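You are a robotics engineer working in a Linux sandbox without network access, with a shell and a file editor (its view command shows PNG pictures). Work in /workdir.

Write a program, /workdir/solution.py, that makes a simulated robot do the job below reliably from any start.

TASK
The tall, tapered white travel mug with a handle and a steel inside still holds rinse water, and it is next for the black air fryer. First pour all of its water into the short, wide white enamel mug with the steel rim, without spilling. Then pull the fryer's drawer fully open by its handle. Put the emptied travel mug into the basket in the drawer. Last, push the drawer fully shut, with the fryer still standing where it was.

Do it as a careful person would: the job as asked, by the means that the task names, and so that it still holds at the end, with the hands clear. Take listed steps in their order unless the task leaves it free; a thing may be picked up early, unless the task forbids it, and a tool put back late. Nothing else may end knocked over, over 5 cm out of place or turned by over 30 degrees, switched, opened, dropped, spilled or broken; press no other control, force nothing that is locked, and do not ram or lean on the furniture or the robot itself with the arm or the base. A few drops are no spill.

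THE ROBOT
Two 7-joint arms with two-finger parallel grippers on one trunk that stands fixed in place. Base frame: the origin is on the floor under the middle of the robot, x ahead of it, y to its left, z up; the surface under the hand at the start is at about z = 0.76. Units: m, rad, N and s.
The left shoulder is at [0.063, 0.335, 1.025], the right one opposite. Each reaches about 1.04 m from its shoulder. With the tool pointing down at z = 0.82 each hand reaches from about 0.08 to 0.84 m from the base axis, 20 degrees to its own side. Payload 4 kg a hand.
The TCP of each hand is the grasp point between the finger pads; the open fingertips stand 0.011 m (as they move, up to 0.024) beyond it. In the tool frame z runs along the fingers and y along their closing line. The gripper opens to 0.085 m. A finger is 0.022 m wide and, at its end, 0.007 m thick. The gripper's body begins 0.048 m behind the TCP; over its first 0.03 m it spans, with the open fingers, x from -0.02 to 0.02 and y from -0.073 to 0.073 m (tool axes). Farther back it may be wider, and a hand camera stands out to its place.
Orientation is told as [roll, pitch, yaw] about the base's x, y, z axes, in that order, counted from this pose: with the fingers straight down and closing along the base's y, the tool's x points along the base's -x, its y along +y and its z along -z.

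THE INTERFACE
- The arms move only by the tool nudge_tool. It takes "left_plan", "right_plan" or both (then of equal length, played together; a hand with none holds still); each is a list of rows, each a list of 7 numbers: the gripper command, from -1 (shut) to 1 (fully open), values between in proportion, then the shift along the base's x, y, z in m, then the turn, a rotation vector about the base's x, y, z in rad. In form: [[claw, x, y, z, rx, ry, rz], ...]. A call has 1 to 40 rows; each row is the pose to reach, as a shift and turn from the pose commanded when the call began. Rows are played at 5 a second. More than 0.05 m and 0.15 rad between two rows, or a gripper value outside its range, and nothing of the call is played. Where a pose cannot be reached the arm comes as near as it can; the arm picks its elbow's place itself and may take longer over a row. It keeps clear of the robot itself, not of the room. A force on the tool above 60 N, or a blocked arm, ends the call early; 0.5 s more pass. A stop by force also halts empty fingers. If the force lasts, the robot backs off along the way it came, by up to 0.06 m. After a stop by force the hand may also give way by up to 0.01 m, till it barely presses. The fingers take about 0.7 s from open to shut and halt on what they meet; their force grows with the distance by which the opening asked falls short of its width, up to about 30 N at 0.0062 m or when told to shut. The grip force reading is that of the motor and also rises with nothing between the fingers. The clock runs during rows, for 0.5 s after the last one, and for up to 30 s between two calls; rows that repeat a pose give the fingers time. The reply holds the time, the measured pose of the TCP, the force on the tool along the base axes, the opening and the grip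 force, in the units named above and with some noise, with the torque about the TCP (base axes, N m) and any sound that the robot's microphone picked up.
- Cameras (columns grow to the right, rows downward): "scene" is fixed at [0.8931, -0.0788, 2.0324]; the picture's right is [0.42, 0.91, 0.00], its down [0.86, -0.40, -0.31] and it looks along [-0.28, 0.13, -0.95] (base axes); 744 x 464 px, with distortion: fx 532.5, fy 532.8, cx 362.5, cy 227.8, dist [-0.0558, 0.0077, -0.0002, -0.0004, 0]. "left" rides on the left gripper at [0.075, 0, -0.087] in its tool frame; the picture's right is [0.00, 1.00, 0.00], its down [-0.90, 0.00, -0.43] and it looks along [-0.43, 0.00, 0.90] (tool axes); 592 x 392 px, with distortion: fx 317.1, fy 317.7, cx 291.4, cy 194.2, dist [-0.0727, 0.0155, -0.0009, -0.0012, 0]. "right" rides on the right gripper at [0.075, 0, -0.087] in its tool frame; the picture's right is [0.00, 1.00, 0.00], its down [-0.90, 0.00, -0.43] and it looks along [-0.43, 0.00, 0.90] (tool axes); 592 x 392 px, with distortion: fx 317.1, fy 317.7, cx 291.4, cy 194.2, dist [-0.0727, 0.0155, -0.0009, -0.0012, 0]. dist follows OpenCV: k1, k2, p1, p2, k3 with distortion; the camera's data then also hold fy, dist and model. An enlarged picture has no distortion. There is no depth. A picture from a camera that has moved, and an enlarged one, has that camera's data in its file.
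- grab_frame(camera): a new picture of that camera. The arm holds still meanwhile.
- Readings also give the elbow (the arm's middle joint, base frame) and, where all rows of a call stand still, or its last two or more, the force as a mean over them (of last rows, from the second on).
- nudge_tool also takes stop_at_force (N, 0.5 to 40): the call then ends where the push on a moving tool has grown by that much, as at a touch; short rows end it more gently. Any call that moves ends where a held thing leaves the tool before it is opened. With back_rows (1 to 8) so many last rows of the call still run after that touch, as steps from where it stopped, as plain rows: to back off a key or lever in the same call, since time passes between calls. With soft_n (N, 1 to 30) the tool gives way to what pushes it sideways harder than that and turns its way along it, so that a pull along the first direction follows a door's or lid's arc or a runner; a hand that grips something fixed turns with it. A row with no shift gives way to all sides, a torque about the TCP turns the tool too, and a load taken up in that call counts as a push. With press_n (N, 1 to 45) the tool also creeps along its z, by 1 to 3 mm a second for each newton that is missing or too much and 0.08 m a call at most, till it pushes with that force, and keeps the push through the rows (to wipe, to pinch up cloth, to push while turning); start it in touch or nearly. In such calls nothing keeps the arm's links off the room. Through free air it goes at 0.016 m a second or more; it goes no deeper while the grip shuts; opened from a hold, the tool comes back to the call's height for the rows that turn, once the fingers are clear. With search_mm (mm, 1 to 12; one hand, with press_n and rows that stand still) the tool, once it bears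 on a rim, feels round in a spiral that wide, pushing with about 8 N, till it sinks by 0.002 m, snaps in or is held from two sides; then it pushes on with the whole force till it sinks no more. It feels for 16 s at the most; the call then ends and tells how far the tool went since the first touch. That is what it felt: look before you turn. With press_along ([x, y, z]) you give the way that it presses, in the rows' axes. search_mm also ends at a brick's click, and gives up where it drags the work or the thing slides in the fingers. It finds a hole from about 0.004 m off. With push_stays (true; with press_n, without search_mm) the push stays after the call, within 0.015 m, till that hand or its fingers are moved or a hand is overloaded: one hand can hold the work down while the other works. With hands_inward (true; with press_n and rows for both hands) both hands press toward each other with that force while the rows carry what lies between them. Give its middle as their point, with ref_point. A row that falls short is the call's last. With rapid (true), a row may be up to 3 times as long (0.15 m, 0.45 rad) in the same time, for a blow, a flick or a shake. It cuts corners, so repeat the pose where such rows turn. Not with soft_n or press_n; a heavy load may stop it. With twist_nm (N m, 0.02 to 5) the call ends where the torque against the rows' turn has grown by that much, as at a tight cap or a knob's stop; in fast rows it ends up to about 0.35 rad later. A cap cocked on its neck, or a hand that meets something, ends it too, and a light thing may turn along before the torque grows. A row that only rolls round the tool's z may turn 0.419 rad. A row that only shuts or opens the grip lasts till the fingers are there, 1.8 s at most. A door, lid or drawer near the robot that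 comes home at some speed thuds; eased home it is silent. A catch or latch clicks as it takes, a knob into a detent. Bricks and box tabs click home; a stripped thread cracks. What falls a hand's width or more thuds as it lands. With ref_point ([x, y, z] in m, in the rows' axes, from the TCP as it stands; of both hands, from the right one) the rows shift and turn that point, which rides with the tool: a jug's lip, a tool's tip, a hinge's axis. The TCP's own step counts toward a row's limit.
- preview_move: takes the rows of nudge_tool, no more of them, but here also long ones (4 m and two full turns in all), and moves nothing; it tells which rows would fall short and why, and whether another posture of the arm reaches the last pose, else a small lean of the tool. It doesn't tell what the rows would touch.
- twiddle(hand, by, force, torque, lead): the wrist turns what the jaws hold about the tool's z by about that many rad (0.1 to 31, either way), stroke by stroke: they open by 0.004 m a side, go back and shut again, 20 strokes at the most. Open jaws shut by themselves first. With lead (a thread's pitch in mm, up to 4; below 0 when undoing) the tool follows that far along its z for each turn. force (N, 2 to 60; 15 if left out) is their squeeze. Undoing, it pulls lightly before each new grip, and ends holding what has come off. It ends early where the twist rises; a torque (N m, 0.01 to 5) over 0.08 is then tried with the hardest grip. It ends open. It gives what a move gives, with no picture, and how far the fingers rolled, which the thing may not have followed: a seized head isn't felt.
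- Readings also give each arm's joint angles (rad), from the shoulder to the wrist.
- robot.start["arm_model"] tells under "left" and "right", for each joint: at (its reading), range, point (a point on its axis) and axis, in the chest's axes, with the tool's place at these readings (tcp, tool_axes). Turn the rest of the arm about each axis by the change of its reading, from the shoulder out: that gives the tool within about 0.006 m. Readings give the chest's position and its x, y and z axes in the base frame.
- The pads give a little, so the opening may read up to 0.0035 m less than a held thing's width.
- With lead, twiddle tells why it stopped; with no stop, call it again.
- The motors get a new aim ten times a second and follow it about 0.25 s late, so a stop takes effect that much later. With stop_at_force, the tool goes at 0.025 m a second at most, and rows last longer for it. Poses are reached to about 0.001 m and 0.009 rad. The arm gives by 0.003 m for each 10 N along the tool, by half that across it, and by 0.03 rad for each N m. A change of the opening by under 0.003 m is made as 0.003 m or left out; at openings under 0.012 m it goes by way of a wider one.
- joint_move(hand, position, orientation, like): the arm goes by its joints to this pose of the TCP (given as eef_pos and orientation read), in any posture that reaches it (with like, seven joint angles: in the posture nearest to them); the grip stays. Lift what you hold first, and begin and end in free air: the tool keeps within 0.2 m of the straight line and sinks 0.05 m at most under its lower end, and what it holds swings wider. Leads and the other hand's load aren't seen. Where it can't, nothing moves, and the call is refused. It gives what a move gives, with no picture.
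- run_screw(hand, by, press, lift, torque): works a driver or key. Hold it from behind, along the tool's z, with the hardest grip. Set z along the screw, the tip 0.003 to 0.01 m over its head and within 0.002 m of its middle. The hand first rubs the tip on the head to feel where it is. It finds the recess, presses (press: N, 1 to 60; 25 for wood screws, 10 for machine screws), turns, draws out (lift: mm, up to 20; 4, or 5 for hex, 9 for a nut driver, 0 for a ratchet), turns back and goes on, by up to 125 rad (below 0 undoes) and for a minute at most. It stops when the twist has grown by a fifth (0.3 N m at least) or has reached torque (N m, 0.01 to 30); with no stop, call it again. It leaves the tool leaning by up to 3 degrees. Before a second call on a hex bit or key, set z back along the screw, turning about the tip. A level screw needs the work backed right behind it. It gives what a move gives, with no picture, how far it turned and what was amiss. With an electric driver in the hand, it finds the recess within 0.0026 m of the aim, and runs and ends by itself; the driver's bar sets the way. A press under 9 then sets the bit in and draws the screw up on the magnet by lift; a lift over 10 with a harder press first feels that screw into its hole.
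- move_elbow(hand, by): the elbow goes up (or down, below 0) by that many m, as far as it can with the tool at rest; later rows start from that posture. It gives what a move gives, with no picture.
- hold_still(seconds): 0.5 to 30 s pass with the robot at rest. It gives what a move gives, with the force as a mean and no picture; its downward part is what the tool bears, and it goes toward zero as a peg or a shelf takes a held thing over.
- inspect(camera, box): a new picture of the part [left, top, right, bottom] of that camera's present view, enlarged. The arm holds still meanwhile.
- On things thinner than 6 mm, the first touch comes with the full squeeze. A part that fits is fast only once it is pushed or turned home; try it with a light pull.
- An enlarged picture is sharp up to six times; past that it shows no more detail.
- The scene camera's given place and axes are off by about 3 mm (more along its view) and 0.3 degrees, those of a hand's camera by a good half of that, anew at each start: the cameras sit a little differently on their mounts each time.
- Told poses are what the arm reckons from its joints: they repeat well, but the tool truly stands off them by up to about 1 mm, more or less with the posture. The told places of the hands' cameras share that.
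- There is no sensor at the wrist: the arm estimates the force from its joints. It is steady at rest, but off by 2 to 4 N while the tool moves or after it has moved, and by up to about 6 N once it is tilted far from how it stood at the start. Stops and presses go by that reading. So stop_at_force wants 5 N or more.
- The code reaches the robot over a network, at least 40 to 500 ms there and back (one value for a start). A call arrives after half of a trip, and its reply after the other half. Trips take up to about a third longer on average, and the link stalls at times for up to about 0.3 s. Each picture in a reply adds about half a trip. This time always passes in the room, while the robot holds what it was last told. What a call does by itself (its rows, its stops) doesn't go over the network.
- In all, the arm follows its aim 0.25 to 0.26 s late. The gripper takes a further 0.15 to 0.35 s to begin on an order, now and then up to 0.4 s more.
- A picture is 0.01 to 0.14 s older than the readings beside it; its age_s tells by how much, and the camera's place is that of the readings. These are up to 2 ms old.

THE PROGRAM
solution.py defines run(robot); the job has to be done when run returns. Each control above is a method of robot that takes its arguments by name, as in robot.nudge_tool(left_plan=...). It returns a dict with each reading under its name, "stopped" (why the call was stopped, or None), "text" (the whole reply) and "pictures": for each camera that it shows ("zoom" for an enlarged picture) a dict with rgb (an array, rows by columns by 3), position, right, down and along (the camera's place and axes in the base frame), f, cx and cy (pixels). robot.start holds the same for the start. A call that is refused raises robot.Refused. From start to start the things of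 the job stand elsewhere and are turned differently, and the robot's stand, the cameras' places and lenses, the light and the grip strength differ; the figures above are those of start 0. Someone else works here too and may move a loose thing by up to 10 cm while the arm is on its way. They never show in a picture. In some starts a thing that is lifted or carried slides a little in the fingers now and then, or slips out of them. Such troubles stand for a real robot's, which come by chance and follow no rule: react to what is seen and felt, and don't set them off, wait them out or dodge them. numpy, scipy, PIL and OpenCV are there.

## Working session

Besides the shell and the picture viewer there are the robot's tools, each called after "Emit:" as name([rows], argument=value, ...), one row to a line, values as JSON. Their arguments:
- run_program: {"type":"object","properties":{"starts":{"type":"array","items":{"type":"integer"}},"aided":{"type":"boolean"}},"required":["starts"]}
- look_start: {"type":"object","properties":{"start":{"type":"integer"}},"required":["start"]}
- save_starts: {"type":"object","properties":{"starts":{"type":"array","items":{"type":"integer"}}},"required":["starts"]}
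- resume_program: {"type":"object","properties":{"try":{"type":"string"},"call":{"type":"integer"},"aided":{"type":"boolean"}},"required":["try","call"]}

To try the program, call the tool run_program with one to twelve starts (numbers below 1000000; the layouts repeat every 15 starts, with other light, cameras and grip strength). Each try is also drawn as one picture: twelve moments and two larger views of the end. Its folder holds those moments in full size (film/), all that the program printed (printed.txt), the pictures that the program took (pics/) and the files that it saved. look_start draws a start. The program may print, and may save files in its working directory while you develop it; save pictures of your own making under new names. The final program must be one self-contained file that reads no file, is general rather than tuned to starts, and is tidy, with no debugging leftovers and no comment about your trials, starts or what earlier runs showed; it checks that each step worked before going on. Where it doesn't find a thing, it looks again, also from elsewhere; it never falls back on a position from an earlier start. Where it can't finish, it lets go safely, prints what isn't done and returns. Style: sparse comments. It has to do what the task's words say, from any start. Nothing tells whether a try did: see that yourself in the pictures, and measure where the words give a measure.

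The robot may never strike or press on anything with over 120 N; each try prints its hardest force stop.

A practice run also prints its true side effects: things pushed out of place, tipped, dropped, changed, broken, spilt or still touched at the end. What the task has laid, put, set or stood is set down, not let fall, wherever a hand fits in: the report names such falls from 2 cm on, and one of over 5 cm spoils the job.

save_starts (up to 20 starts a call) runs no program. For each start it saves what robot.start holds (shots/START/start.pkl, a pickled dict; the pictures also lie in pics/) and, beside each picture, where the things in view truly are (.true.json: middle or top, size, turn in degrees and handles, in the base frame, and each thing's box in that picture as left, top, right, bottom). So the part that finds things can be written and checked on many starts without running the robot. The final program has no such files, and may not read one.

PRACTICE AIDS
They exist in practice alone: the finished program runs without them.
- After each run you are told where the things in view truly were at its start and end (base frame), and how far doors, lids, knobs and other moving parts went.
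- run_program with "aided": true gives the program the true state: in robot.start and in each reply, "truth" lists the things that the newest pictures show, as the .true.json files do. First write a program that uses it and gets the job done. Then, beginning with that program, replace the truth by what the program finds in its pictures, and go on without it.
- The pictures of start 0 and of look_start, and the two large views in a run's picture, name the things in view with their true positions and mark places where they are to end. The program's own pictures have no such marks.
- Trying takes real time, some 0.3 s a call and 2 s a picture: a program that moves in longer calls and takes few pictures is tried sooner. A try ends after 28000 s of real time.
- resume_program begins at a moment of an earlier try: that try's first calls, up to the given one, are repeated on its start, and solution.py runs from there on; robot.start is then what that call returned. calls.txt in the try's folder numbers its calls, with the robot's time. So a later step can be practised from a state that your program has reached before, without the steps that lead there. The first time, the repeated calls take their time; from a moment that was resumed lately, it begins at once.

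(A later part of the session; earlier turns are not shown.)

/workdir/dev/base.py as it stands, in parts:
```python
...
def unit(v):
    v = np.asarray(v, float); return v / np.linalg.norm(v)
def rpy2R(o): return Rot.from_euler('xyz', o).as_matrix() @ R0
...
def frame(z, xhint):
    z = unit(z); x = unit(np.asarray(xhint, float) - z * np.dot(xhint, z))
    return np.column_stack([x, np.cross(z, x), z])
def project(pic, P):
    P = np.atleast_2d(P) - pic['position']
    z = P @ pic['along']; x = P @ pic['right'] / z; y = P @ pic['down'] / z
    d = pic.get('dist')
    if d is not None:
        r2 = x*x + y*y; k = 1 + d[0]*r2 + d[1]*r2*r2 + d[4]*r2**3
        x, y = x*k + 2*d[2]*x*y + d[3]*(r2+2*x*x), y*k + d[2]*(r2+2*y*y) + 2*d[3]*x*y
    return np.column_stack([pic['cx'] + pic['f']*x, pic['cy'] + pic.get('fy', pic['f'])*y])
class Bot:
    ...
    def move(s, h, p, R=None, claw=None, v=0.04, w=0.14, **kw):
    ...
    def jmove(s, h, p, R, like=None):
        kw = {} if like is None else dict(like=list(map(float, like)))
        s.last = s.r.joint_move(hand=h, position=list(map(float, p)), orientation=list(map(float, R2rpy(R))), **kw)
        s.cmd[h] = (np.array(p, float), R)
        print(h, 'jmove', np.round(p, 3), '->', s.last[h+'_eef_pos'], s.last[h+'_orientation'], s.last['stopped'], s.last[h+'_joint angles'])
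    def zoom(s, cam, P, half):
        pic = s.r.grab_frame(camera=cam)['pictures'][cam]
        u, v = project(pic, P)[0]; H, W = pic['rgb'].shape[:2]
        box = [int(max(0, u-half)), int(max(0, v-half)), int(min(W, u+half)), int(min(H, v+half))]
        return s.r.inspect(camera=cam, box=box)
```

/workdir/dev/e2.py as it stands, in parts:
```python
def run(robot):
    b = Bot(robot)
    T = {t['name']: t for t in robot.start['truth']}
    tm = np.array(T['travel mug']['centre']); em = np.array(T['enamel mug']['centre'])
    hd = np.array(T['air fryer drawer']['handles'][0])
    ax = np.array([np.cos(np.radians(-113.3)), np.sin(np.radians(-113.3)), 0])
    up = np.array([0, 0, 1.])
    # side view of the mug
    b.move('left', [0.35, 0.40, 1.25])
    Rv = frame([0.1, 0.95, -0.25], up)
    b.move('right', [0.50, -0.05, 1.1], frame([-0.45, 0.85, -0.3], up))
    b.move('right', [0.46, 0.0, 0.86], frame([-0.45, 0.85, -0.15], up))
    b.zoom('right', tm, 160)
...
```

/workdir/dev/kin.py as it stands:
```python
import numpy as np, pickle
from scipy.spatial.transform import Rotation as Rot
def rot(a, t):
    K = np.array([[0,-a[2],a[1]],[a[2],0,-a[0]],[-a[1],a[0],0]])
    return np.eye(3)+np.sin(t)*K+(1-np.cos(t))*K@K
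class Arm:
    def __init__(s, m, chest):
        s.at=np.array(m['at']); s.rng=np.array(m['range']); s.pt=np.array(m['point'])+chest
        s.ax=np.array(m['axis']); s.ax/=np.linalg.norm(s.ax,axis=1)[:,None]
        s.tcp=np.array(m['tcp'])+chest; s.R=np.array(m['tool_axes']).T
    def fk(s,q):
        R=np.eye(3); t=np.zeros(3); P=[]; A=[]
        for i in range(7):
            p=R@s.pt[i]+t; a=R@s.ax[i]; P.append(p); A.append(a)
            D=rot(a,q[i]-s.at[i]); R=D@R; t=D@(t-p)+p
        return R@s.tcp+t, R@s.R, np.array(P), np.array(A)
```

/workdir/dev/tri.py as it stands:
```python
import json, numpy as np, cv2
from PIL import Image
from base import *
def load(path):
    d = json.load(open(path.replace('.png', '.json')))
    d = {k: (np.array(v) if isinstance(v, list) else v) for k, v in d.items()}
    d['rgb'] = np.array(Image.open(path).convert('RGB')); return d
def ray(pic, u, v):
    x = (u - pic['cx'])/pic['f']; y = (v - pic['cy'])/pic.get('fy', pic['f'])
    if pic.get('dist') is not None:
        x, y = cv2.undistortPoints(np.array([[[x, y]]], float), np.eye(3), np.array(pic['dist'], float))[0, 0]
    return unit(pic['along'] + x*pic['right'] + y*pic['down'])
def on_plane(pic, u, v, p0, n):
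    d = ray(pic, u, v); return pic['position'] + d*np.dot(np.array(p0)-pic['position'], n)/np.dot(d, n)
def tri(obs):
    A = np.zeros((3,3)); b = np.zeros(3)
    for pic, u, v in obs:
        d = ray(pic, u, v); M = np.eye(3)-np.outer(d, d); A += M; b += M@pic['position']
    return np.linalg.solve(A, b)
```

View /workdir/pics/a.png

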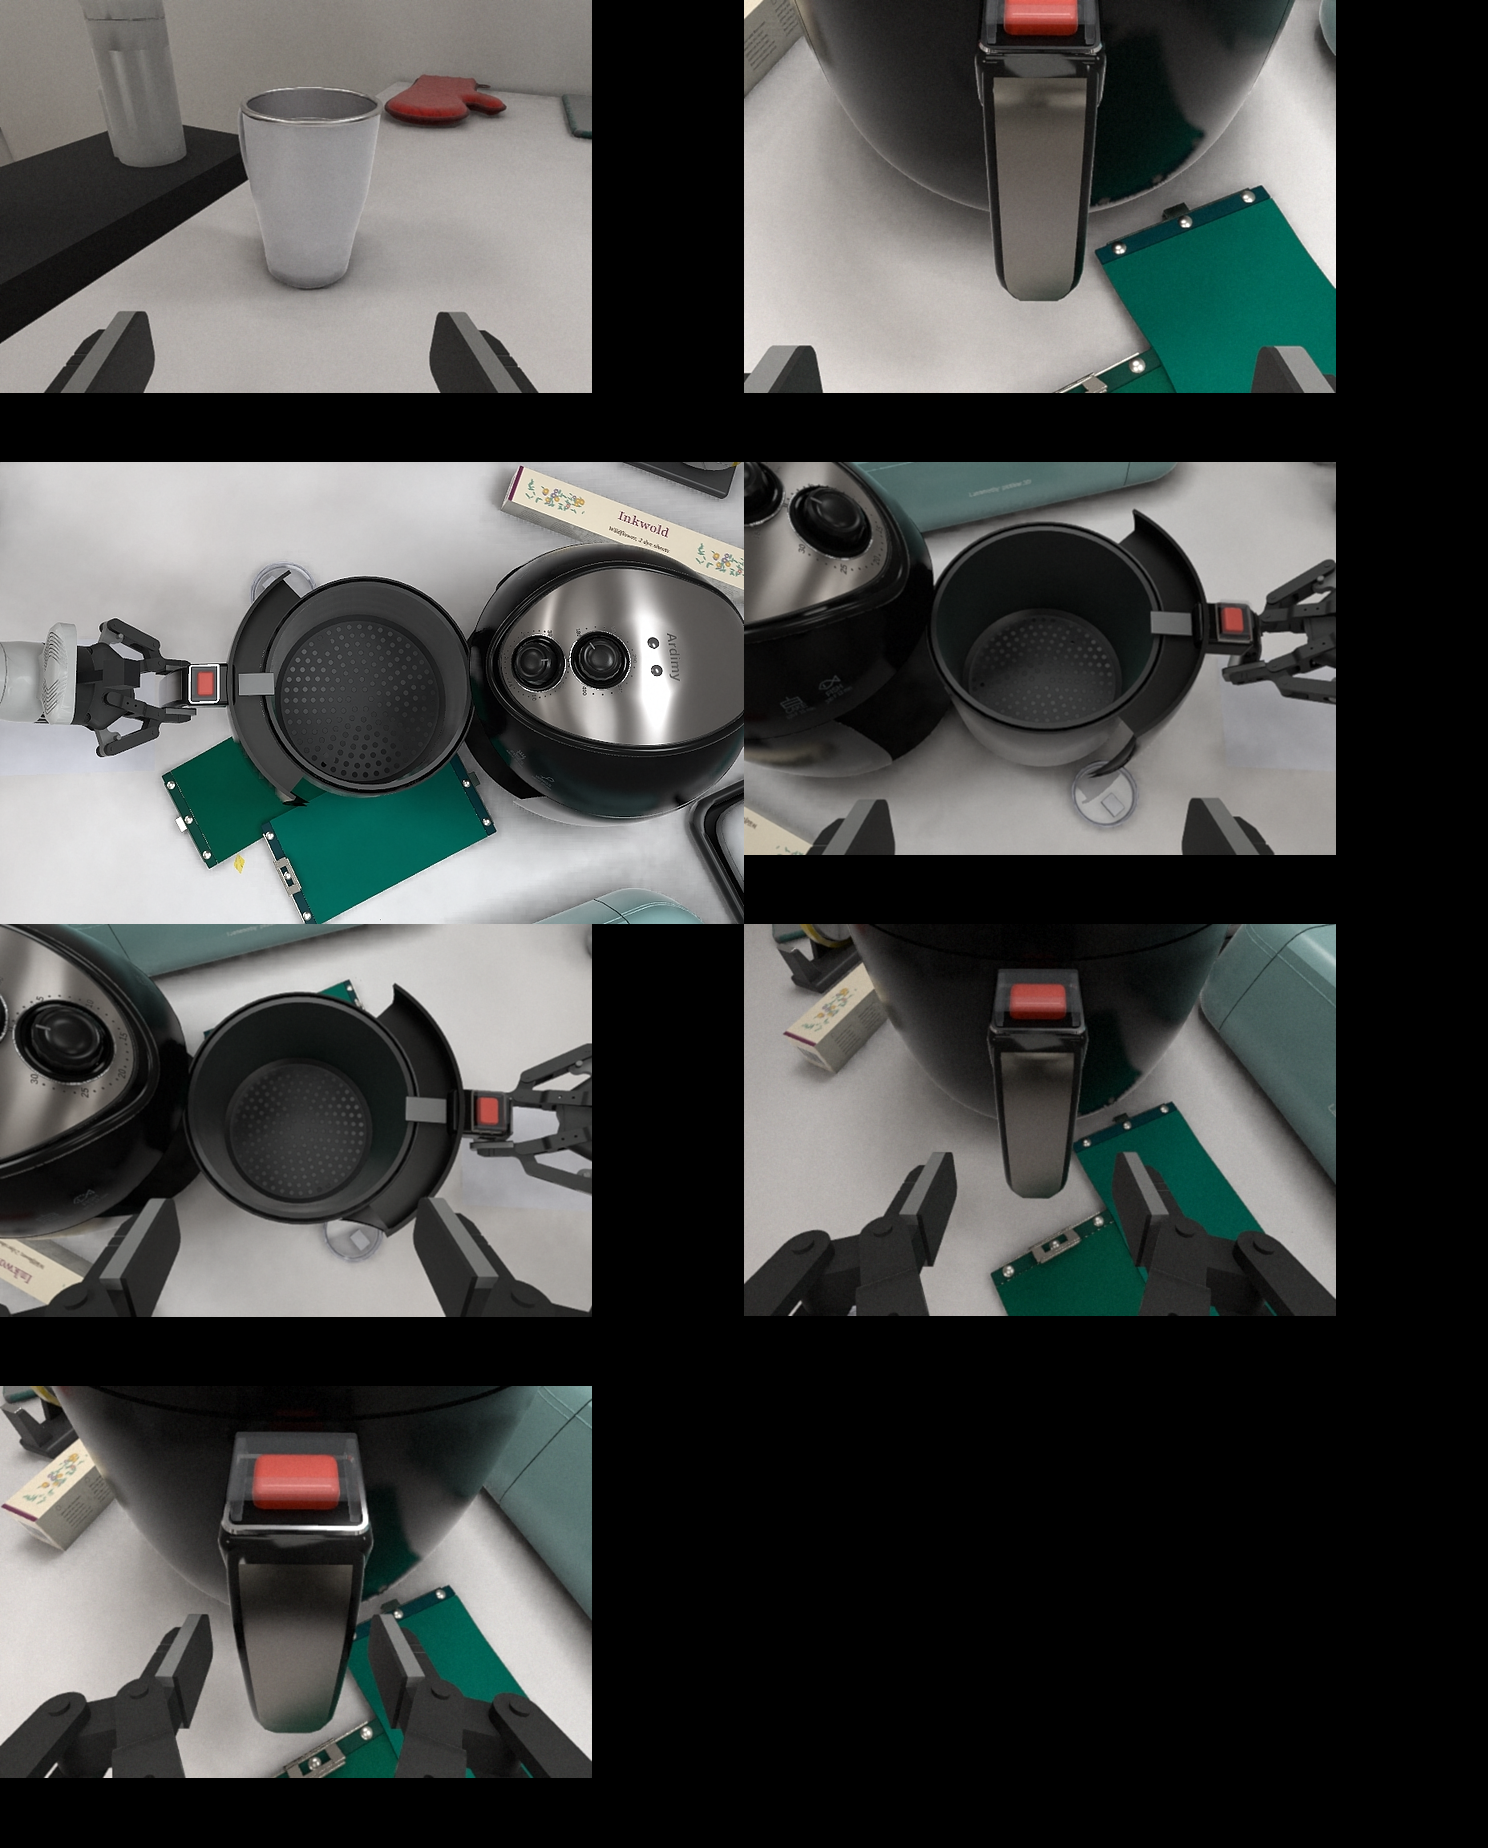

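```bash
cd /workdir/dev; python3 -c "
from tri import *
p=load('../runs/003_start0/pics/007_zoom.png')
c=np.array([0.369,0.175,0])
im=cv2.resize(p['rgb'][60:310,200:420],None,fx=4,fy=4,interpolation=cv2.INTER_CUBIC)
im=np.clip((im.astype(float)-60)*2,0,255).astype(np.uint8)
th=np.linspace(0,2*np.pi,100)
for z,r in [(0.884,0.042),(0.86,0.040),(0.84,0.039),(0.82,0.037),(0.80,0.033),(0.78,0.031),(0.76,0.029)]:
    P=np.column_stack([c[0]+r*np.cos(th),c[1]+r*np.sin(th),z+0*th]); uv=(project(p,P)-[200,60]+0.5)*4-0.5
    cv2.polylines(im,[uv.round().astype(np.int32)],True,(255,0,0),1)
p=load('../runs/002_start0/pics/006_zoom.png')
im2=cv2.resize(p['rgb'][60:393,130:470],None,fx=3,fy=3,interpolation=cv2.INTER_CUBIC)
for z,r in [(0.884,0.042),(0.884,0.038),(0.76,0.029)]:
    P=np.column_stack([c[0]+r*np.cos(th),c[1]+r*np.sin(th),z+0*th]); uv=(project(p,P)-[130,60]+0.5)*3-0.5
    cv2.polylines(im2,[uv.round().astype(np.int32)],True,(255,0,0),1)
Image.fromarray(np.hstack([im[:999],im2[:999]])).save('../pics/a.png')
"
```

```text
(no output)
```

View /workdir/pics/a.png

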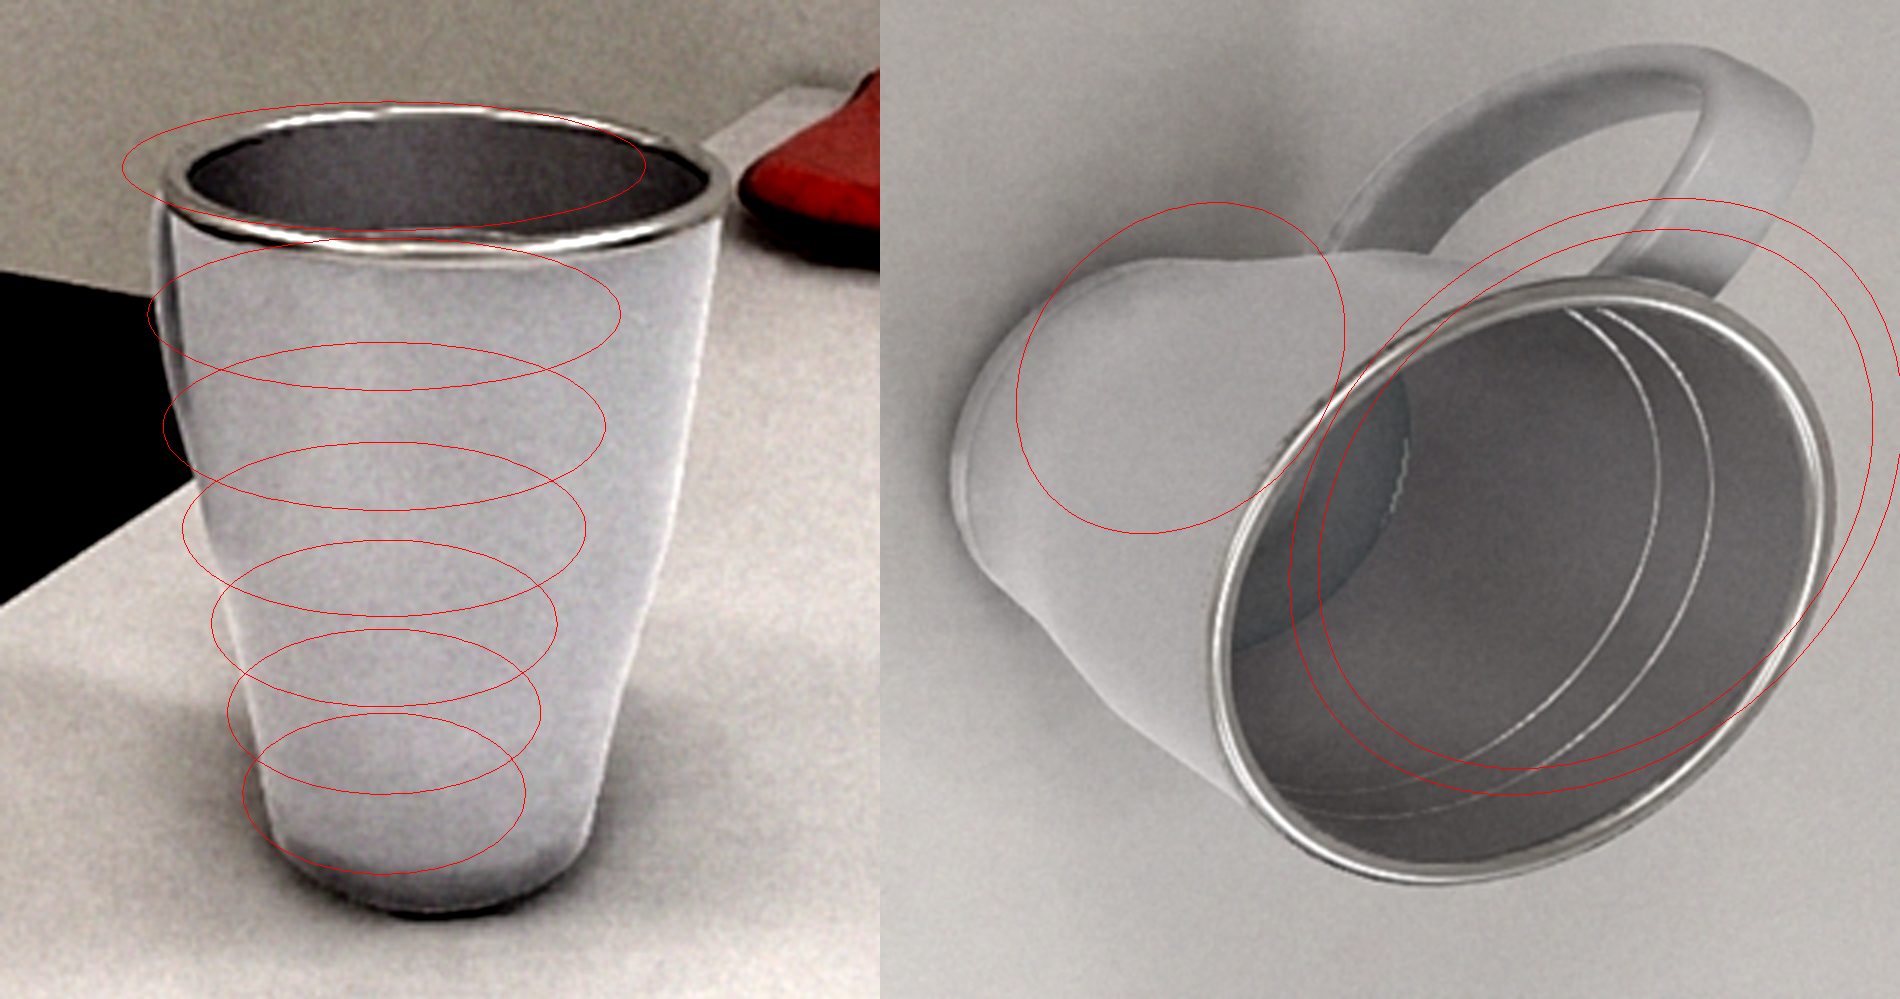

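```bash
cd /workdir/dev; cat >> kin.py <<'EOF'
    def ik(s,q,p,R,it=30,W=None,bias=None):
        q=np.array(q,float)
        for k in range(it):
            pp,RR,P,A=s.fk(q)
            e=np.r_[p-pp,0.3*Rot.from_matrix(R@RR.T).as_rotvec()]
            if np.linalg.norm(e)<2e-4: break
            J=np.vstack([np.cross(A,pp-P).T,0.3*A.T])
            w=np.ones(7) if W is None else W.copy()
            for _ in range(3):
                Jw=J*w; dq=w*(J.T@np.linalg.solve(Jw@J.T+1e-4*np.eye(6),e))
                bad=((q+dq>s.rng[:,1])|(q+dq<s.rng[:,0]))&(w>0)
                if not bad.any(): break
                w[bad]=0
            q=np.clip(q+dq,s.rng[:,0],s.rng[:,1])
        return q,np.linalg.norm(e)
EOF
python3 -c "
from kin import *
from base import *
import re
np.set_printoptions(precision=3,suppress=True)
s=pickle.load(open('../shots/0/start.pkl','rb'))
for run in ('002','003'):
  A={h:Arm(s['arm_model'][h],np.array(s['chest position'])) for h in ('left','right')}
  Q={h:A[h].at for h in A}
  for l in open(f'../runs/{run}_start0/printed.txt'):
    m=re.match(r'(left|right) move .* -> (\[.*?\]) (\[.*?\]) .* (\[.*?\])\$',l)
    if not m: continue
    h=m[1]; p,o,qt=[np.array(eval(m[i])) for i in (2,3,4)]
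    p0,Ra,_,_=A[h].fk(Q[h]); R=rpy2R(o); rv=Rot.from_matrix(R@Ra.T).as_rotvec(); q=Q[h]
    for t in np.linspace(0,1,31)[1:]:
        q,e=A[h].ik(q,p0+(p-p0)*t,Rot.from_rotvec(rv*t).as_matrix()@Ra)
    print(h,qt,q-qt,round(e,4)); Q[h]=qt
"
```

```text
right [ 0.773 -0.237  0.169  2.405 -1.312 -0.248  1.211] [-0.134  0.006 -0.105 -0.004  0.029  0.04  -0.032] 0.0001
right [ 1.246  1.03   0.173  1.375 -1.74  -1.25   0.773] [-0.054 -0.003 -0.101 -0.     0.065 -0.062 -0.011] 0.0
left [ 1.651 -0.38   1.223  1.211  0.4    2.033  2.875] [-0.136  0.124  0.1    0.    -0.129 -0.053  0.179] 0.0
right [ 0.017  0.775 -0.024  1.236 -1.077  1.817  2.138] [ 0.003 -0.001  0.005  0.    -0.004  0.002  0.002] 0.0
right [ 0.068  1.194 -0.072  1.433 -1.122  1.573  2.644] [-0.001  0.001  0.     0.001 -0.001 -0.001  0.001] 0.0001
right [ 0.017  0.771 -0.023  1.239 -1.079  1.815  2.138] [-0.    -0.    -0.002  0.001  0.    -0.     0.001] 0.0001
right [ 0.262  0.915  0.208  1.107 -1.286  0.965  1.709] [-0.001  0.    -0.003 -0.003  0.002 -0.002 -0.002] 0.0
right [ 0.321  1.045  0.195  0.956 -1.286  0.901  1.644] [ 0.004  0.001  0.014 -0.002 -0.009  0.007 -0.   ] 0.0
right [ 0.36   1.148  0.201  0.815 -1.274  0.869  1.571] [ 0.002  0.002  0.007 -0.001 -0.006  0.004 -0.   ] 0.0
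right [ 0.358  1.148  0.201  0.815 -1.276  0.867  1.571] [ 0.001 -0.    -0.001  0.002 -0.     0.     0.   ] 0.0001
right [ 0.349  1.133  0.188  0.852 -1.285  0.864  1.602] [-0.001  0.     0.002  0.001 -0.002  0.     0.002] 0.0
right [ 0.332  1.096  0.19   0.937 -1.321  0.869  1.676] [-0.009 -0.    -0.02   0.001  0.017 -0.01  -0.003] 0.0
right [ 0.232  0.998  0.136  1.164 -1.354  0.881  1.869] [ 0.007 -0.     0.016  0.002 -0.012  0.007  0.003] 0.0
right [ 0.091  0.902  0.133  1.393 -1.382  0.962  2.079] [-0.006 -0.001 -0.011 -0.     0.005 -0.008 -0.   ] 0.0
right [ 0.051  0.883  0.131  1.435 -1.377  0.984  2.121] [ 0.002  0.001  0.005  0.    -0.003  0.001  0.   ] 0.0
right [ 0.037  0.878  0.133  1.449 -1.372  0.993  2.133] [ 0.     0.001  0.    -0.002 -0.001  0.001 -0.   ] 0.0
right [ 0.031  0.874  0.127  1.466 -1.382  0.988  2.152] [ 0.002  0.001  0.002  0.001 -0.002 -0.    -0.001] 0.0
left [ 2.655 -0.176  2.236  1.667  0.244  0.628 -0.15 ] [ 0.014  0.001  0.019 -0.    -0.01  -0.002  0.008] 0.0
left [ 3.012 -0.576  2.318  1.176  0.59   0.99  -0.326] [ 0.033  0.019  0.077 -0.002 -0.064 -0.018  0.038] 0.0001
```

```bash
cd /workdir/dev; cat > plan0.py <<'EOF'
import numpy as np, pickle, json, itertools, time
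from scipy.spatial.transform import Rotation as Rot
from base import unit, frame
UP = np.array([0, 0, 1.])
def about(axis, angle):
    a = np.asarray(angle, float)
    return Rot.from_rotvec(np.asarray(axis, float) * a[..., None]).as_matrix()
def heading(a):
    a = np.asarray(a, float)
    return np.stack([np.cos(a), np.sin(a), 0 * a], -1)
def mv(R, v): return np.einsum('...ij,...j->...i', R, v)
def T(R): return np.swapaxes(R, -1, -2)
def wrap(a): return (a + np.pi) % (2*np.pi) - np.pi
class Arm:
    def __init__(s, m, chest):
        s.at = np.array(m['at']); s.range = np.array(m['range']); s.point = np.array(m['point']) + chest
        s.axis = np.array([unit(a) for a in m['axis']]); s.tcp = np.array(m['tcp']) + chest; s.R = np.array(m['tool_axes']).T
        s.K = np.array([np.cross(np.eye(3), a) for a in s.axis]); s.KK = s.K @ s.K
        p, R, P, A = s.forward(np.zeros((1, 7)))
        s.R_zero, s.sign = R[0], np.sign(A[0].sum(1))
        s.shoulder = P[0, 1]; s.upper = P[0, 3, 2] - P[0, 1, 2]; s.fore = P[0, 5, 2] - P[0, 3, 2]; s.hand = p[0, 2] - P[0, 5, 2]
    def forward(s, q):
        n = len(q); R = np.broadcast_to(np.eye(3), (n, 3, 3)); t = np.zeros((n, 3)); P = []; A = []
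        for i in range(7):
            p = R @ s.point[i] + t; P.append(p); A.append(R @ s.axis[i])
            d = (q[:, i] - s.at[i])[:, None, None]
            R = R @ (np.eye(3) + np.sin(d) * s.K[i] + (1 - np.cos(d)) * s.KK[i])
            t = p - R @ s.point[i]
        return R @ s.tcp + t, R @ s.R, np.stack(P, 1), np.stack(A, 1)
    def follow(s, q, p, R, rounds=2):
        for k in range(rounds + 1):
            pp, RR, P, A = s.forward(q)
            e = np.hstack([p - pp, 0.15 * np.cross(T(RR), T(R)).sum(1)])
            if k == rounds: break
            Jt = np.concatenate([np.cross(A, pp[:, None] - P), 0.3 * A], 2)
            dq = (Jt @ np.linalg.solve(T(Jt) @ Jt + 1e-4 * np.eye(6), e[..., None]))[..., 0]
            q = np.clip(q + dq, *s.range.T)
        return q, np.linalg.norm(e, axis=1), P
    def posture(s, p, R, swivel, flip):
        w = p - s.hand * R[:, :, 2] - s.shoulder; d = np.linalg.norm(w, axis=1, keepdims=True); w = w / d
        side = np.cross(UP, w); side /= np.linalg.norm(side, axis=1, keepdims=True)
        out = np.cross(w, side) * np.cos(swivel)[:, None] + side * np.sin(swivel)[:, None]
        c = np.clip((s.upper**2 + d*d - s.fore**2) / (2 * s.upper * d), -1, 0.995)
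        u = w * c + out * np.sqrt(1 - c*c)
        f = w * d - u * s.upper; f /= np.linalg.norm(f, axis=1, keepdims=True)
        q = []; F = np.eye(3); Y = [0, 1, 0]
        for v, fl in ((u, 0), (f, 0), (R[:, :, 2], flip)):
            v = mv(T(F), v); a = wrap(np.arctan2(v[:, 1], v[:, 0]) + np.pi * fl); b = np.arccos(np.clip(v[:, 2], -1, 1)) * (1 - 2 * fl)
            q += [a, b]; F = F @ about(UP, a) @ about(Y, b)
        F = T(F) @ R @ s.R_zero.T
        q = np.stack(q + [np.arctan2(F[:, 1, 0], F[:, 0, 0])], 1) * s.sign
        return s.follow(np.clip(q, *s.range.T), p, R, 5)
BETA = np.radians(40); RIM = 0.042; H = 0.124; TAB = 0.76
def grip(side):
    z = np.array([np.sin(BETA), 0, -np.cos(BETA)])
    R = about([1, 0, 0], side * np.radians(2.5)) @ frame(z, UP)
    return np.stack([-0.003 + 0*side, -side * 0.0355, -0.010 + 0*side], -1), R
def pour_pose(cup, yaw, lip, tilt):
    d = heading(yaw + lip); R = Rot.from_rotvec(np.cross(UP, d) * tilt).as_matrix() @ about(UP, yaw)
    h = np.interp(np.degrees(tilt), [0, 15, 30, 45, 60, 75, 90, 120], [.14, .125, .08, .05, .034, .024, .018, .018])
    return cup - 0.012 * d + h * UP - RIM * mv(R, heading(lip)), R
def search(arm, mug, hdl, cup, basket, verbose=False, dyaw=20):
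    r = np.radians
    G = np.array(list(itertools.product([-1, 1], r(np.arange(-180, 180, 15)), r([-30, 0, 30]), [0, 1])))
    side, yg, sw, fl = G.T
    gp, gR = grip(side); M = about(UP, yg)
    q, e, P = arm.posture(mug + 0.1*UP + mv(M, gp), M @ gR, sw, fl)
    def room(q, e): return np.minimum((arm.range[:, 1] - q).min(1), (q - arm.range[:, 0])[:, [0,1,2,4,5,6]].min(1)) - 100*e
    m = room(q, e)
    h = wrap(hdl - yg)
    ok = (m > 0.08) & (np.abs(wrap(h + side * np.pi/2)) > r(50))
    C = np.array([(i, yp, b) for i in np.flatnonzero(ok) for yp in yg[i] + r(np.arange(-150, 151, dyaw)) for b in r([15, 30, 45, 60])])
    i = C[:, 0].astype(int); yp = C[:, 1]; lip = side[i] * (np.pi/2 - C[:, 2])
    k = np.abs(wrap(h[i] - lip)) > r(65)
    i, yp, lip = i[k], yp[k], lip[k]
    side, yg, q, m, gp, gR, q0, sw = side[i], yg[i], q[i], m[i], gp[i], gR[i], q[i], sw[i]
    low = np.full(len(q), 9.); fast = np.zeros(len(q))
    def go(p, R):
        nonlocal q, m, low, fast
        q1, e, P = arm.follow(q, p + mv(R, gp), R @ gR)
        fast = np.maximum(fast, np.abs(q1 - q).max(1)); q = q1
        m = np.minimum(m, room(q, e)); low = np.minimum(low, P[:, 3:, 2].min(1))
    go(mug + 0.05*UP, about(UP, yg)); go(mug, about(UP, yg)); go(mug + 0.05*UP, about(UP, yg)); go(mug + 0.1*UP, about(UP, yg))
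    p1, _ = pour_pose(cup, yp, lip, 0.)
    for t in np.linspace(0, 1, 16)[1:]: go(mug + 0.1*UP + (p1 - mug - 0.1*UP) * t, about(UP, yg + (yp - yg) * t))
    m1 = m.copy(); qs = q.copy()
    for t in r(np.linspace(0, 110, 12)[1:]): go(*pour_pose(cup, yp, lip, t))
    m2 = m.copy(); qe = q.copy()
    q = qs
    to = basket - arm.shoulder; yb = yp + wrap(np.arctan2(to[1], to[0]) - yp)
    pb = np.array([basket[0], basket[1], 1.09])
    for t in np.linspace(0, 1, 16)[1:]: go(p1 + (pb - p1) * t, about(UP, yp + (yb - yp) * t))
    score = np.minimum(m, 0.45) - np.maximum(0, fast - 0.35) - 5*np.maximum(0, 0.90 - low) - 0.03*np.abs(yp - yg)
    o = np.argsort(-score)
    if verbose:
        for j in o[:verbose]: print('  n=%d side %d yg %.0f yp %.0f lip %.0f sw %.0f score %.2f m %.2f %.2f %.2f low %.3f fast %.2f' % (len(o), side[j], *np.degrees([yg[j], yp[j], lip[j], sw[j]]), score[j], m1[j], m2[j], m[j], low[j], fast[j]), q0[j].round(2), qe[j].round(2))
    return score[o[0]]
def truth(i):
    t = {x['name']: x for x in json.load(open(f'/workdir/shots/{i}/pics/000_scene.true.json'))['things']}
    a, b = t['travel mug'], t['enamel mug']
    ya, yb = np.radians([a['yaw'], b['yaw']])
    mug = np.array(a['centre']) - 0.0175*heading(ya); mug[2] = 0.884
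    cup = np.array(b['centre']) - 0.0145*heading(yb); cup[2] = 0.838
    return mug, ya, cup, yb, np.array(t['air fryer drawer']['handles'][0])
if __name__ == '__main__':
    s = pickle.load(open('../shots/0/start.pkl', 'rb'))
    arm = Arm(s['arm_model']['left'], np.array(s['chest position']))
    for i in range(15):
        mug, ya, cup, yb, hd = truth(i); t = time.time()
        print(i, mug.round(2), cup.round(2), round(np.degrees(ya)))
        search(arm, mug, ya, cup, hd + [-0.015, -0.037, 0], 2)
    print(time.time() - t)
EOF
python3 plan0.py
```

```text
0 [0.39 0.17 0.88] [ 0.36 -0.29  0.84] 158
  n=4480 side -1 yg -90 yp -100 lip -45 sw 30 score 0.44 m 0.47 0.47 0.47 low 0.951 fast 0.17 [-0.83  0.57 -1.04  1.94 -0.29  0.86  1.62] [1.69 1.34 0.42 0.73 0.96 1.46 0.38]
  n=4480 side -1 yg -90 yp -100 lip -45 sw 0 score 0.44 m 0.45 0.45 0.45 low 0.951 fast 0.16 [-0.11  0.34  0.01  1.97 -0.78  1.12  2.13] [1.83 1.43 0.96 0.75 0.43 1.32 0.56]
1 [0.33 0.08 0.88] [ 0.4  -0.09  0.84] -139
  n=5424 side 1 yg 30 yp 20 lip 30 sw -30 score 0.44 m 0.55 0.55 0.55 low 0.957 fast 0.23 [ 1.94  0.55  0.99  1.87  0.3   0.99 -1.7 ] [ 0.19  0.96 -0.24  1.66 -1.26  1.19 -0.07]
  n=5424 side 1 yg 45 yp 35 lip 30 sw -30 score 0.44 m 0.49 0.49 0.49 low 0.957 fast 0.35 [ 1.77  0.62  0.89  1.72  0.23  1.18 -1.83] [-0.03  0.96 -0.55  1.92 -1.5   0.83  0.18]
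2 [0.28 0.14 0.88] [ 0.31 -0.15  0.84] 53
  n=5648 side -1 yg -135 yp -145 lip -30 sw 30 score 0.44 m 0.57 0.57 0.57 low 0.957 fast 0.30 [-0.45  0.6  -0.97  1.84 -0.18  1.19  1.93] [ 1.87  0.9   0.33  1.87  1.47  1.03 -0.1 ]
  n=5648 side -1 yg -135 yp -125 lip -30 sw 30 score 0.44 m 0.57 0.57 0.57 low 0.957 fast 0.21 [-0.45  0.6  -0.97  1.84 -0.18  1.19  1.93] [1.76 1.   0.23 1.49 1.12 1.32 0.18]
3 [0.47 0.2  0.88] [ 0.25 -0.14  0.84] -92
  n=4976 side -1 yg -120 yp -110 lip -45 sw 0 score 0.44 m 0.47 0.47 0.47 low 0.951 fast 0.31 [-0.04  0.69  0.    1.33 -0.55  1.57  2.25] [2.38 1.26 1.05 1.68 0.52 0.85 0.26]
  n=4976 side -1 yg -120 yp -110 lip -45 sw 30 score 0.44 m 0.60 0.58 0.58 low 0.951 fast 0.33 [-0.41  0.81 -0.72  1.32 -0.15  1.44  1.91] [ 2.11  1.04  0.53  1.67  1.02  1.16 -0.11]
4 [ 0.34 -0.    0.88] [ 0.38 -0.15  0.84] 84
  n=6448 side -1 yg -105 yp -115 lip -45 sw -30 score 0.44 m 0.45 0.45 0.45 low 0.947 fast 0.22 [ 1.06  0.55  0.99  1.88 -1.16  1.42  2.21] [ 2.26  1.74  1.67  1.81 -0.87  0.49  1.52]
  n=6448 side -1 yg -105 yp -115 lip -30 sw -30 score 0.44 m 0.46 0.46 0.46 low 0.957 fast 0.16 [ 1.06  0.55  0.99  1.88 -1.16  1.42  2.21] [ 2.04  1.63  1.63  1.31 -0.42  1.07  1.26]
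5 [0.32 0.02 0.88] [ 0.42 -0.35  0.84] -85
  n=4176 side -1 yg -120 yp -110 lip -45 sw 0 score 0.44 m 0.51 0.51 0.51 low 0.951 fast 0.29 [ 0.38  0.45  0.    1.78 -0.75  1.19  2.09] [1.74 1.5  1.15 0.64 0.26 1.11 0.69]
  n=4176 side -1 yg -105 yp -95 lip -60 sw 30 score 0.44 m 0.48 0.48 0.48 low 0.939 fast 0.17 [-0.37  0.57 -1.03  1.93 -0.3   0.74  1.48] [1.76 1.38 0.75 0.93 0.96 1.   0.06]
6 [0.48 0.1  0.88] [ 0.28 -0.29  0.84] 129
  n=6032 side -1 yg -90 yp -80 lip -60 sw 0 score 0.44 m 0.71 0.67 0.67 low 0.939 fast 0.25 [ 0.05  0.52  0.    1.65 -0.8   1.12  1.92] [2.01 1.52 1.14 0.82 0.33 1.37 0.33]
  n=6032 side -1 yg -120 yp -130 lip -45 sw 0 score 0.44 m 0.53 0.53 0.53 low 0.951 fast 0.21 [ 0.13  0.73  0.    1.26 -0.62  1.51  2.1 ] [2.32 1.47 1.34 1.55 0.15 0.42 0.68]
7 [ 0.34 -0.08  0.88] [ 0.3  -0.35  0.84] -63
  n=1680 side -1 yg -90 yp -80 lip -75 sw 0 score 0.44 m 0.50 0.46 0.46 low 0.909 fast 0.24 [ 0.57  0.37  0.    1.92 -0.99  0.73  1.71] [2.16 1.74 1.54 1.11 0.06 0.84 0.18]
  n=1680 side -1 yg -90 yp -100 lip -60 sw 0 score 0.44 m 0.50 0.50 0.50 low 0.939 fast 0.24 [ 0.57  0.37  0.    1.92 -0.99  0.73  1.71] [2.13 1.58 1.36 1.1  0.18 0.82 0.4 ]
8 [0.41 0.12 0.88] [ 0.28 -0.25  0.84] 28
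  n=4800 side -1 yg -135 yp -145 lip -30 sw 30 score 0.44 m 0.47 0.47 0.47 low 0.957 fast 0.20 [-0.21  0.78 -0.75  1.39 -0.14  1.42  1.94] [1.93 1.04 0.44 1.49 1.2  1.01 0.24]
  n=4800 side -1 yg -120 yp -130 lip -45 sw 0 score 0.44 m 0.64 0.64 0.64 low 0.951 fast 0.24 [ 0.12  0.57  0.    1.57 -0.63  1.4   2.2 ] [2.38 1.49 1.37 1.7  0.09 0.33 0.71]
9 [0.58 0.09 0.88] [ 0.34 -0.17  0.84] 150
  n=4752 side -1 yg -105 yp -115 lip -30 sw 30 score 0.44 m 0.67 0.60 0.60 low 0.957 fast 0.19 [-0.17  0.94 -0.64  0.98 -0.2   1.37  1.6 ] [1.68 1.13 0.29 1.17 0.97 1.44 0.37]
  n=4752 side -1 yg -105 yp -115 lip -30 sw 0 score 0.44 m 0.55 0.55 0.55 low 0.957 fast 0.19 [ 0.09  0.86  0.    1.   -0.68  1.49  1.86] [1.91 1.24 0.83 1.18 0.52 1.23 0.61]
10 [0.51 0.18 0.88] [ 0.29 -0.14  0.84] -63
  n=3072 side -1 yg -90 yp -100 lip -45 sw -30 score 0.44 m 0.46 0.46 0.46 low 0.951 fast 0.19 [ 0.37  0.69  0.81  1.56 -1.09  1.58  2.24] [ 2.34  1.59  1.5   1.55 -0.19  0.94  0.86]
  n=3072 side -1 yg -90 yp -100 lip -45 sw 30 score 0.44 m 0.73 0.63 0.63 low 0.951 fast 0.31 [-0.57  0.73 -0.8   1.52 -0.23  1.05  1.59] [ 1.92  1.06  0.41  1.53  1.    1.32 -0.07]
11 [0.29 0.21 0.88] [ 0.31 -0.06  0.84] 53
  n=5296 side -1 yg -135 yp -125 lip -30 sw 30 score 0.44 m 0.59 0.55 0.55 low 0.957 fast 0.29 [-0.61  0.61 -0.96  1.83 -0.12  1.3   2.05] [ 1.73  0.88  0.13  1.85  1.23  1.3  -0.09]
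  n=5296 side -1 yg -120 yp -110 lip -30 sw 30 score 0.44 m 0.48 0.48 0.48 low 0.957 fast 0.26 [-0.79  0.57 -1.04  1.93 -0.18  1.16  1.94] [1.61 0.96 0.06 1.58 1.06 1.52 0.03]
12 [ 0.41 -0.04  0.88] [ 0.42 -0.23  0.84] 110
  n=5024 side 1 yg 0 yp 10 lip 30 sw 0 score 0.44 m 0.48 0.48 0.48 low 0.957 fast 0.19 [ 1.23  0.47  0.    1.74  0.89  0.92 -1.77] [ 0.16  1.4  -1.09  1.08 -0.28  0.95 -0.83]
  n=5024 side 1 yg 0 yp 10 lip 30 sw -30 score 0.44 m 0.56 0.56 0.56 low 0.957 fast 0.19 [ 1.83  0.6   0.92  1.76  0.25  0.67 -1.24] [ 0.45  1.16 -0.22  1.1  -1.17  1.29 -0.42]
13 [ 0.43 -0.08  0.88] [ 0.27 -0.37  0.84] 126
  n=5440 side -1 yg -105 yp -115 lip -45 sw 30 score 0.44 m 0.98 0.66 0.66 low 0.951 fast 0.14 [ 0.02  0.76 -0.77  1.44 -0.22  0.9   1.36] [1.82 1.38 0.45 0.63 0.97 1.37 0.45]
  n=5440 side -1 yg -105 yp -115 lip -60 sw 30 score 0.44 m 0.98 0.79 0.79 low 0.939 fast 0.25 [ 0.02  0.76 -0.77  1.44 -0.22  0.9   1.36] [ 2.19  1.41  1.08  1.35  0.91  0.57 -0.14]
14 [ 0.34 -0.11  0.88] [ 0.45 -0.25  0.84] -176
  n=5040 side 1 yg -15 yp -5 lip 45 sw -30 score 0.44 m 0.64 0.64 0.64 low 0.951 fast 0.16 [ 2.02  0.59  0.93  1.78  0.23  0.62 -1.16] [ 0.36  1.21 -0.4   1.11 -1.19  1.13 -0.16]
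  n=5040 side 1 yg -15 yp -25 lip 60 sw 0 score 0.44 m 0.66 0.53 0.53 low 0.939 fast 0.17 [ 1.41  0.46  0.    1.76  0.91  0.86 -1.73] [ 0.06  1.67 -1.45  1.16 -0.03  0.73 -0.44]
1.590550422668457
```

```bash
cd /workdir; python3 - <<'EOF'
s=open('dev/plan0.py').read()
s=s[:s.index('def search')].replace('from base import unit, frame\n','')
open('dev/planlib.py','w').write(s)
EOF
cat > dev/e3.py <<'EOF'
def path(b, h, poses, **kw):
    p0, Ra = b.cmd[h]
    rows = [[b.claw[h], *(p - p0), *Rot.from_matrix(R @ Ra.T).as_rotvec()] for p, R in poses]
    b.last = b.r.nudge_tool(**{h+'_plan': rows}, **kw); b.cmd[h] = poses[-1]
    print(h, 'path', np.round(poses[-1][0], 3), b.last[h+'_eef_pos'], b.last[h+'_ft_force'], b.last[h+'_wrist_torque'], b.last[h+'_gripper_width'], b.last['stopped'], b.last[h+'_joint angles'])
def show(r):
    print([(t['name'], t) for t in r['truth'] if 'mug' in t['name']])
def run(robot):
    b = Bot(robot); r = np.radians
    Tr = {t['name']: t for t in robot.start['truth']}
    a, c = Tr['travel mug'], Tr['enamel mug']
    mug = np.array(a['centre']) - 0.0175*heading(r(a['yaw'])); mug[2] = 0.884
    cup = np.array(c['centre']) - 0.0145*heading(r(c['yaw'])); cup[2] = 0.838
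    hd = np.array(Tr['air fryer drawer']['handles'][0])
    side = np.array(-1.); yg = r(-90); yp = r(-100); lip = r(-45)
    gp, gR = grip(side)
    def tool(p, M): return p + M @ gp, M @ gR
    b.jmove('right', [0.55, -0.45, 1.0], frame([-0.75, 0.6, -0.3], UP))
    b.jmove('left', *tool(mug + 0.1*UP, about(UP, yg)), like=[-0.83, 0.57, -1.04, 1.94, -0.29, 0.86, 1.62])
    b.move('left', *tool(mug + 0.06*UP, about(UP, yg)), claw=-0.3)
    robot.grab_frame(camera='left')
    b.move('left', *tool(mug, about(UP, yg)), v=0.01, stop_at_force=8)
    robot.grab_frame(camera='left')
    x = b.move('left', *tool(mug, about(UP, yg)), claw=-1)
    show(robot.grab_frame(camera='left'))
    print(robot.hold_still(seconds=1)['left_mean force'])
    b.move('left', *tool(mug + 0.1*UP, about(UP, yg)), v=0.015)
    print(robot.hold_still(seconds=1)['left_mean force'])
    show(robot.grab_frame(camera='left'))
    b.move('left', *tool(*pour_pose(cup, yp, lip, 0.)), v=0.02)
    robot.grab_frame(camera='left'); robot.grab_frame(camera='right'); robot.grab_frame(camera='scene')
    for t0, t1, n in ((0, 45, 15), (45, 70, 16), (70, 90, 16), (90, 110, 12)):
        path(b, 'left', [tool(*pour_pose(cup, yp, lip, t)) for t in r(np.linspace(t0, t1, n+1)[1:])])
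        robot.grab_frame(camera='left'); show(robot.grab_frame(camera='right'))
    print(robot.hold_still(seconds=2)['text'])
    robot.grab_frame(camera='scene')
    path(b, 'left', [tool(*pour_pose(cup, yp, lip, t)) for t in r(np.linspace(110, 0, 26)[1:])])
    show(robot.grab_frame(camera='left'))
    b.move('left', *tool(np.array([0.45, 0.2, 1.09]), about(UP, r(-20))))
    b.move('right', [0.45, -0.35, 1.05], frame([-0.4, 0.3, -0.9], [-1, 1, 0]))
    b.zoom('right', cup, 100)
EOF
cat dev/base.py dev/planlib.py dev/e3.py > solution.py
```

```text
(no output)
```

Emit:
run_program(starts=[0], aided=true)

```text
start 0: the program crashed; ended at 0 s after 1 calls; force stops 0; side effects: none; picture: runs/004_start0/film.png
truly, at the start (base frame, m): travel mug middle [0.369, 0.175, 0.822], turned 158.0 degrees; enamel mug middle [0.341, -0.292, 0.799], turned -171.0 degrees; air fryer drawer middle [0.853, 0.206, 0.864], slid to 0.0 (shut 0.0, open 0.235)
truly, at the end (base frame, m): travel mug middle [0.369, 0.175, 0.822], turned 158.0 degrees; enamel mug middle [0.341, -0.292, 0.799], turned -171.0 degrees; air fryer drawer middle [0.853, 0.206, 0.864], slid to 0.0 (shut 0.0, open 0.235)
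truly, parts that move: air fryer drawer slides from 0 (shut) to 235 (open) mm: 0 at the start, 0 to 0 on the way, 0 at the end
Traceback (most recent call last):
  File "solution.py", line 123, in run
    b.jmove('right', [0.55, -0.45, 1.0], frame([-0.75, 0.6, -0.3], UP))
    ~~~~~~~^^^^^^^^^^^^^^^^^^^^^^^^^^^^^^^^^^^^^^^^^^^^^^^^^^^^^^^^^^^^
  File "solution.py", line 38, in jmove
    s.last = s.r.joint_move(hand=h, position=list(map(float, p)), orientation=list(map(float, R2rpy(R))), **kw)
             ~~~~~~~~~~~~~~^^^^^^^^^^^^^^^^^^^^^^^^^^^^^^^^^^^^^^^^^^^^^^^^^^^^^^^^^^^^^^^^^^^^^^^^^^^^^^^^^^^^
Refused: it found no way there; nothing moved
```

```bash
cd /workdir; sed -i "s/b.jmove('right', \[0.55, -0.45, 1.0\], frame(\[-0.75, 0.6, -0.3\], UP))/b.jmove('right', [0.42, -0.52, 1.02], frame([-0.2, 0.9, -0.4], UP))/; s/b.move('right', \[0.45, -0.35, 1.05\], frame(\[-0.4, 0.3, -0.9\], \[-1, 1, 0\]))/b.move('right', [0.38, -0.40, 1.05], frame([-0.1, 0.7, -0.7], UP))/" dev/e3.py; cat dev/base.py dev/planlib.py dev/e3.py > solution.py
```

```text
(no output)
```

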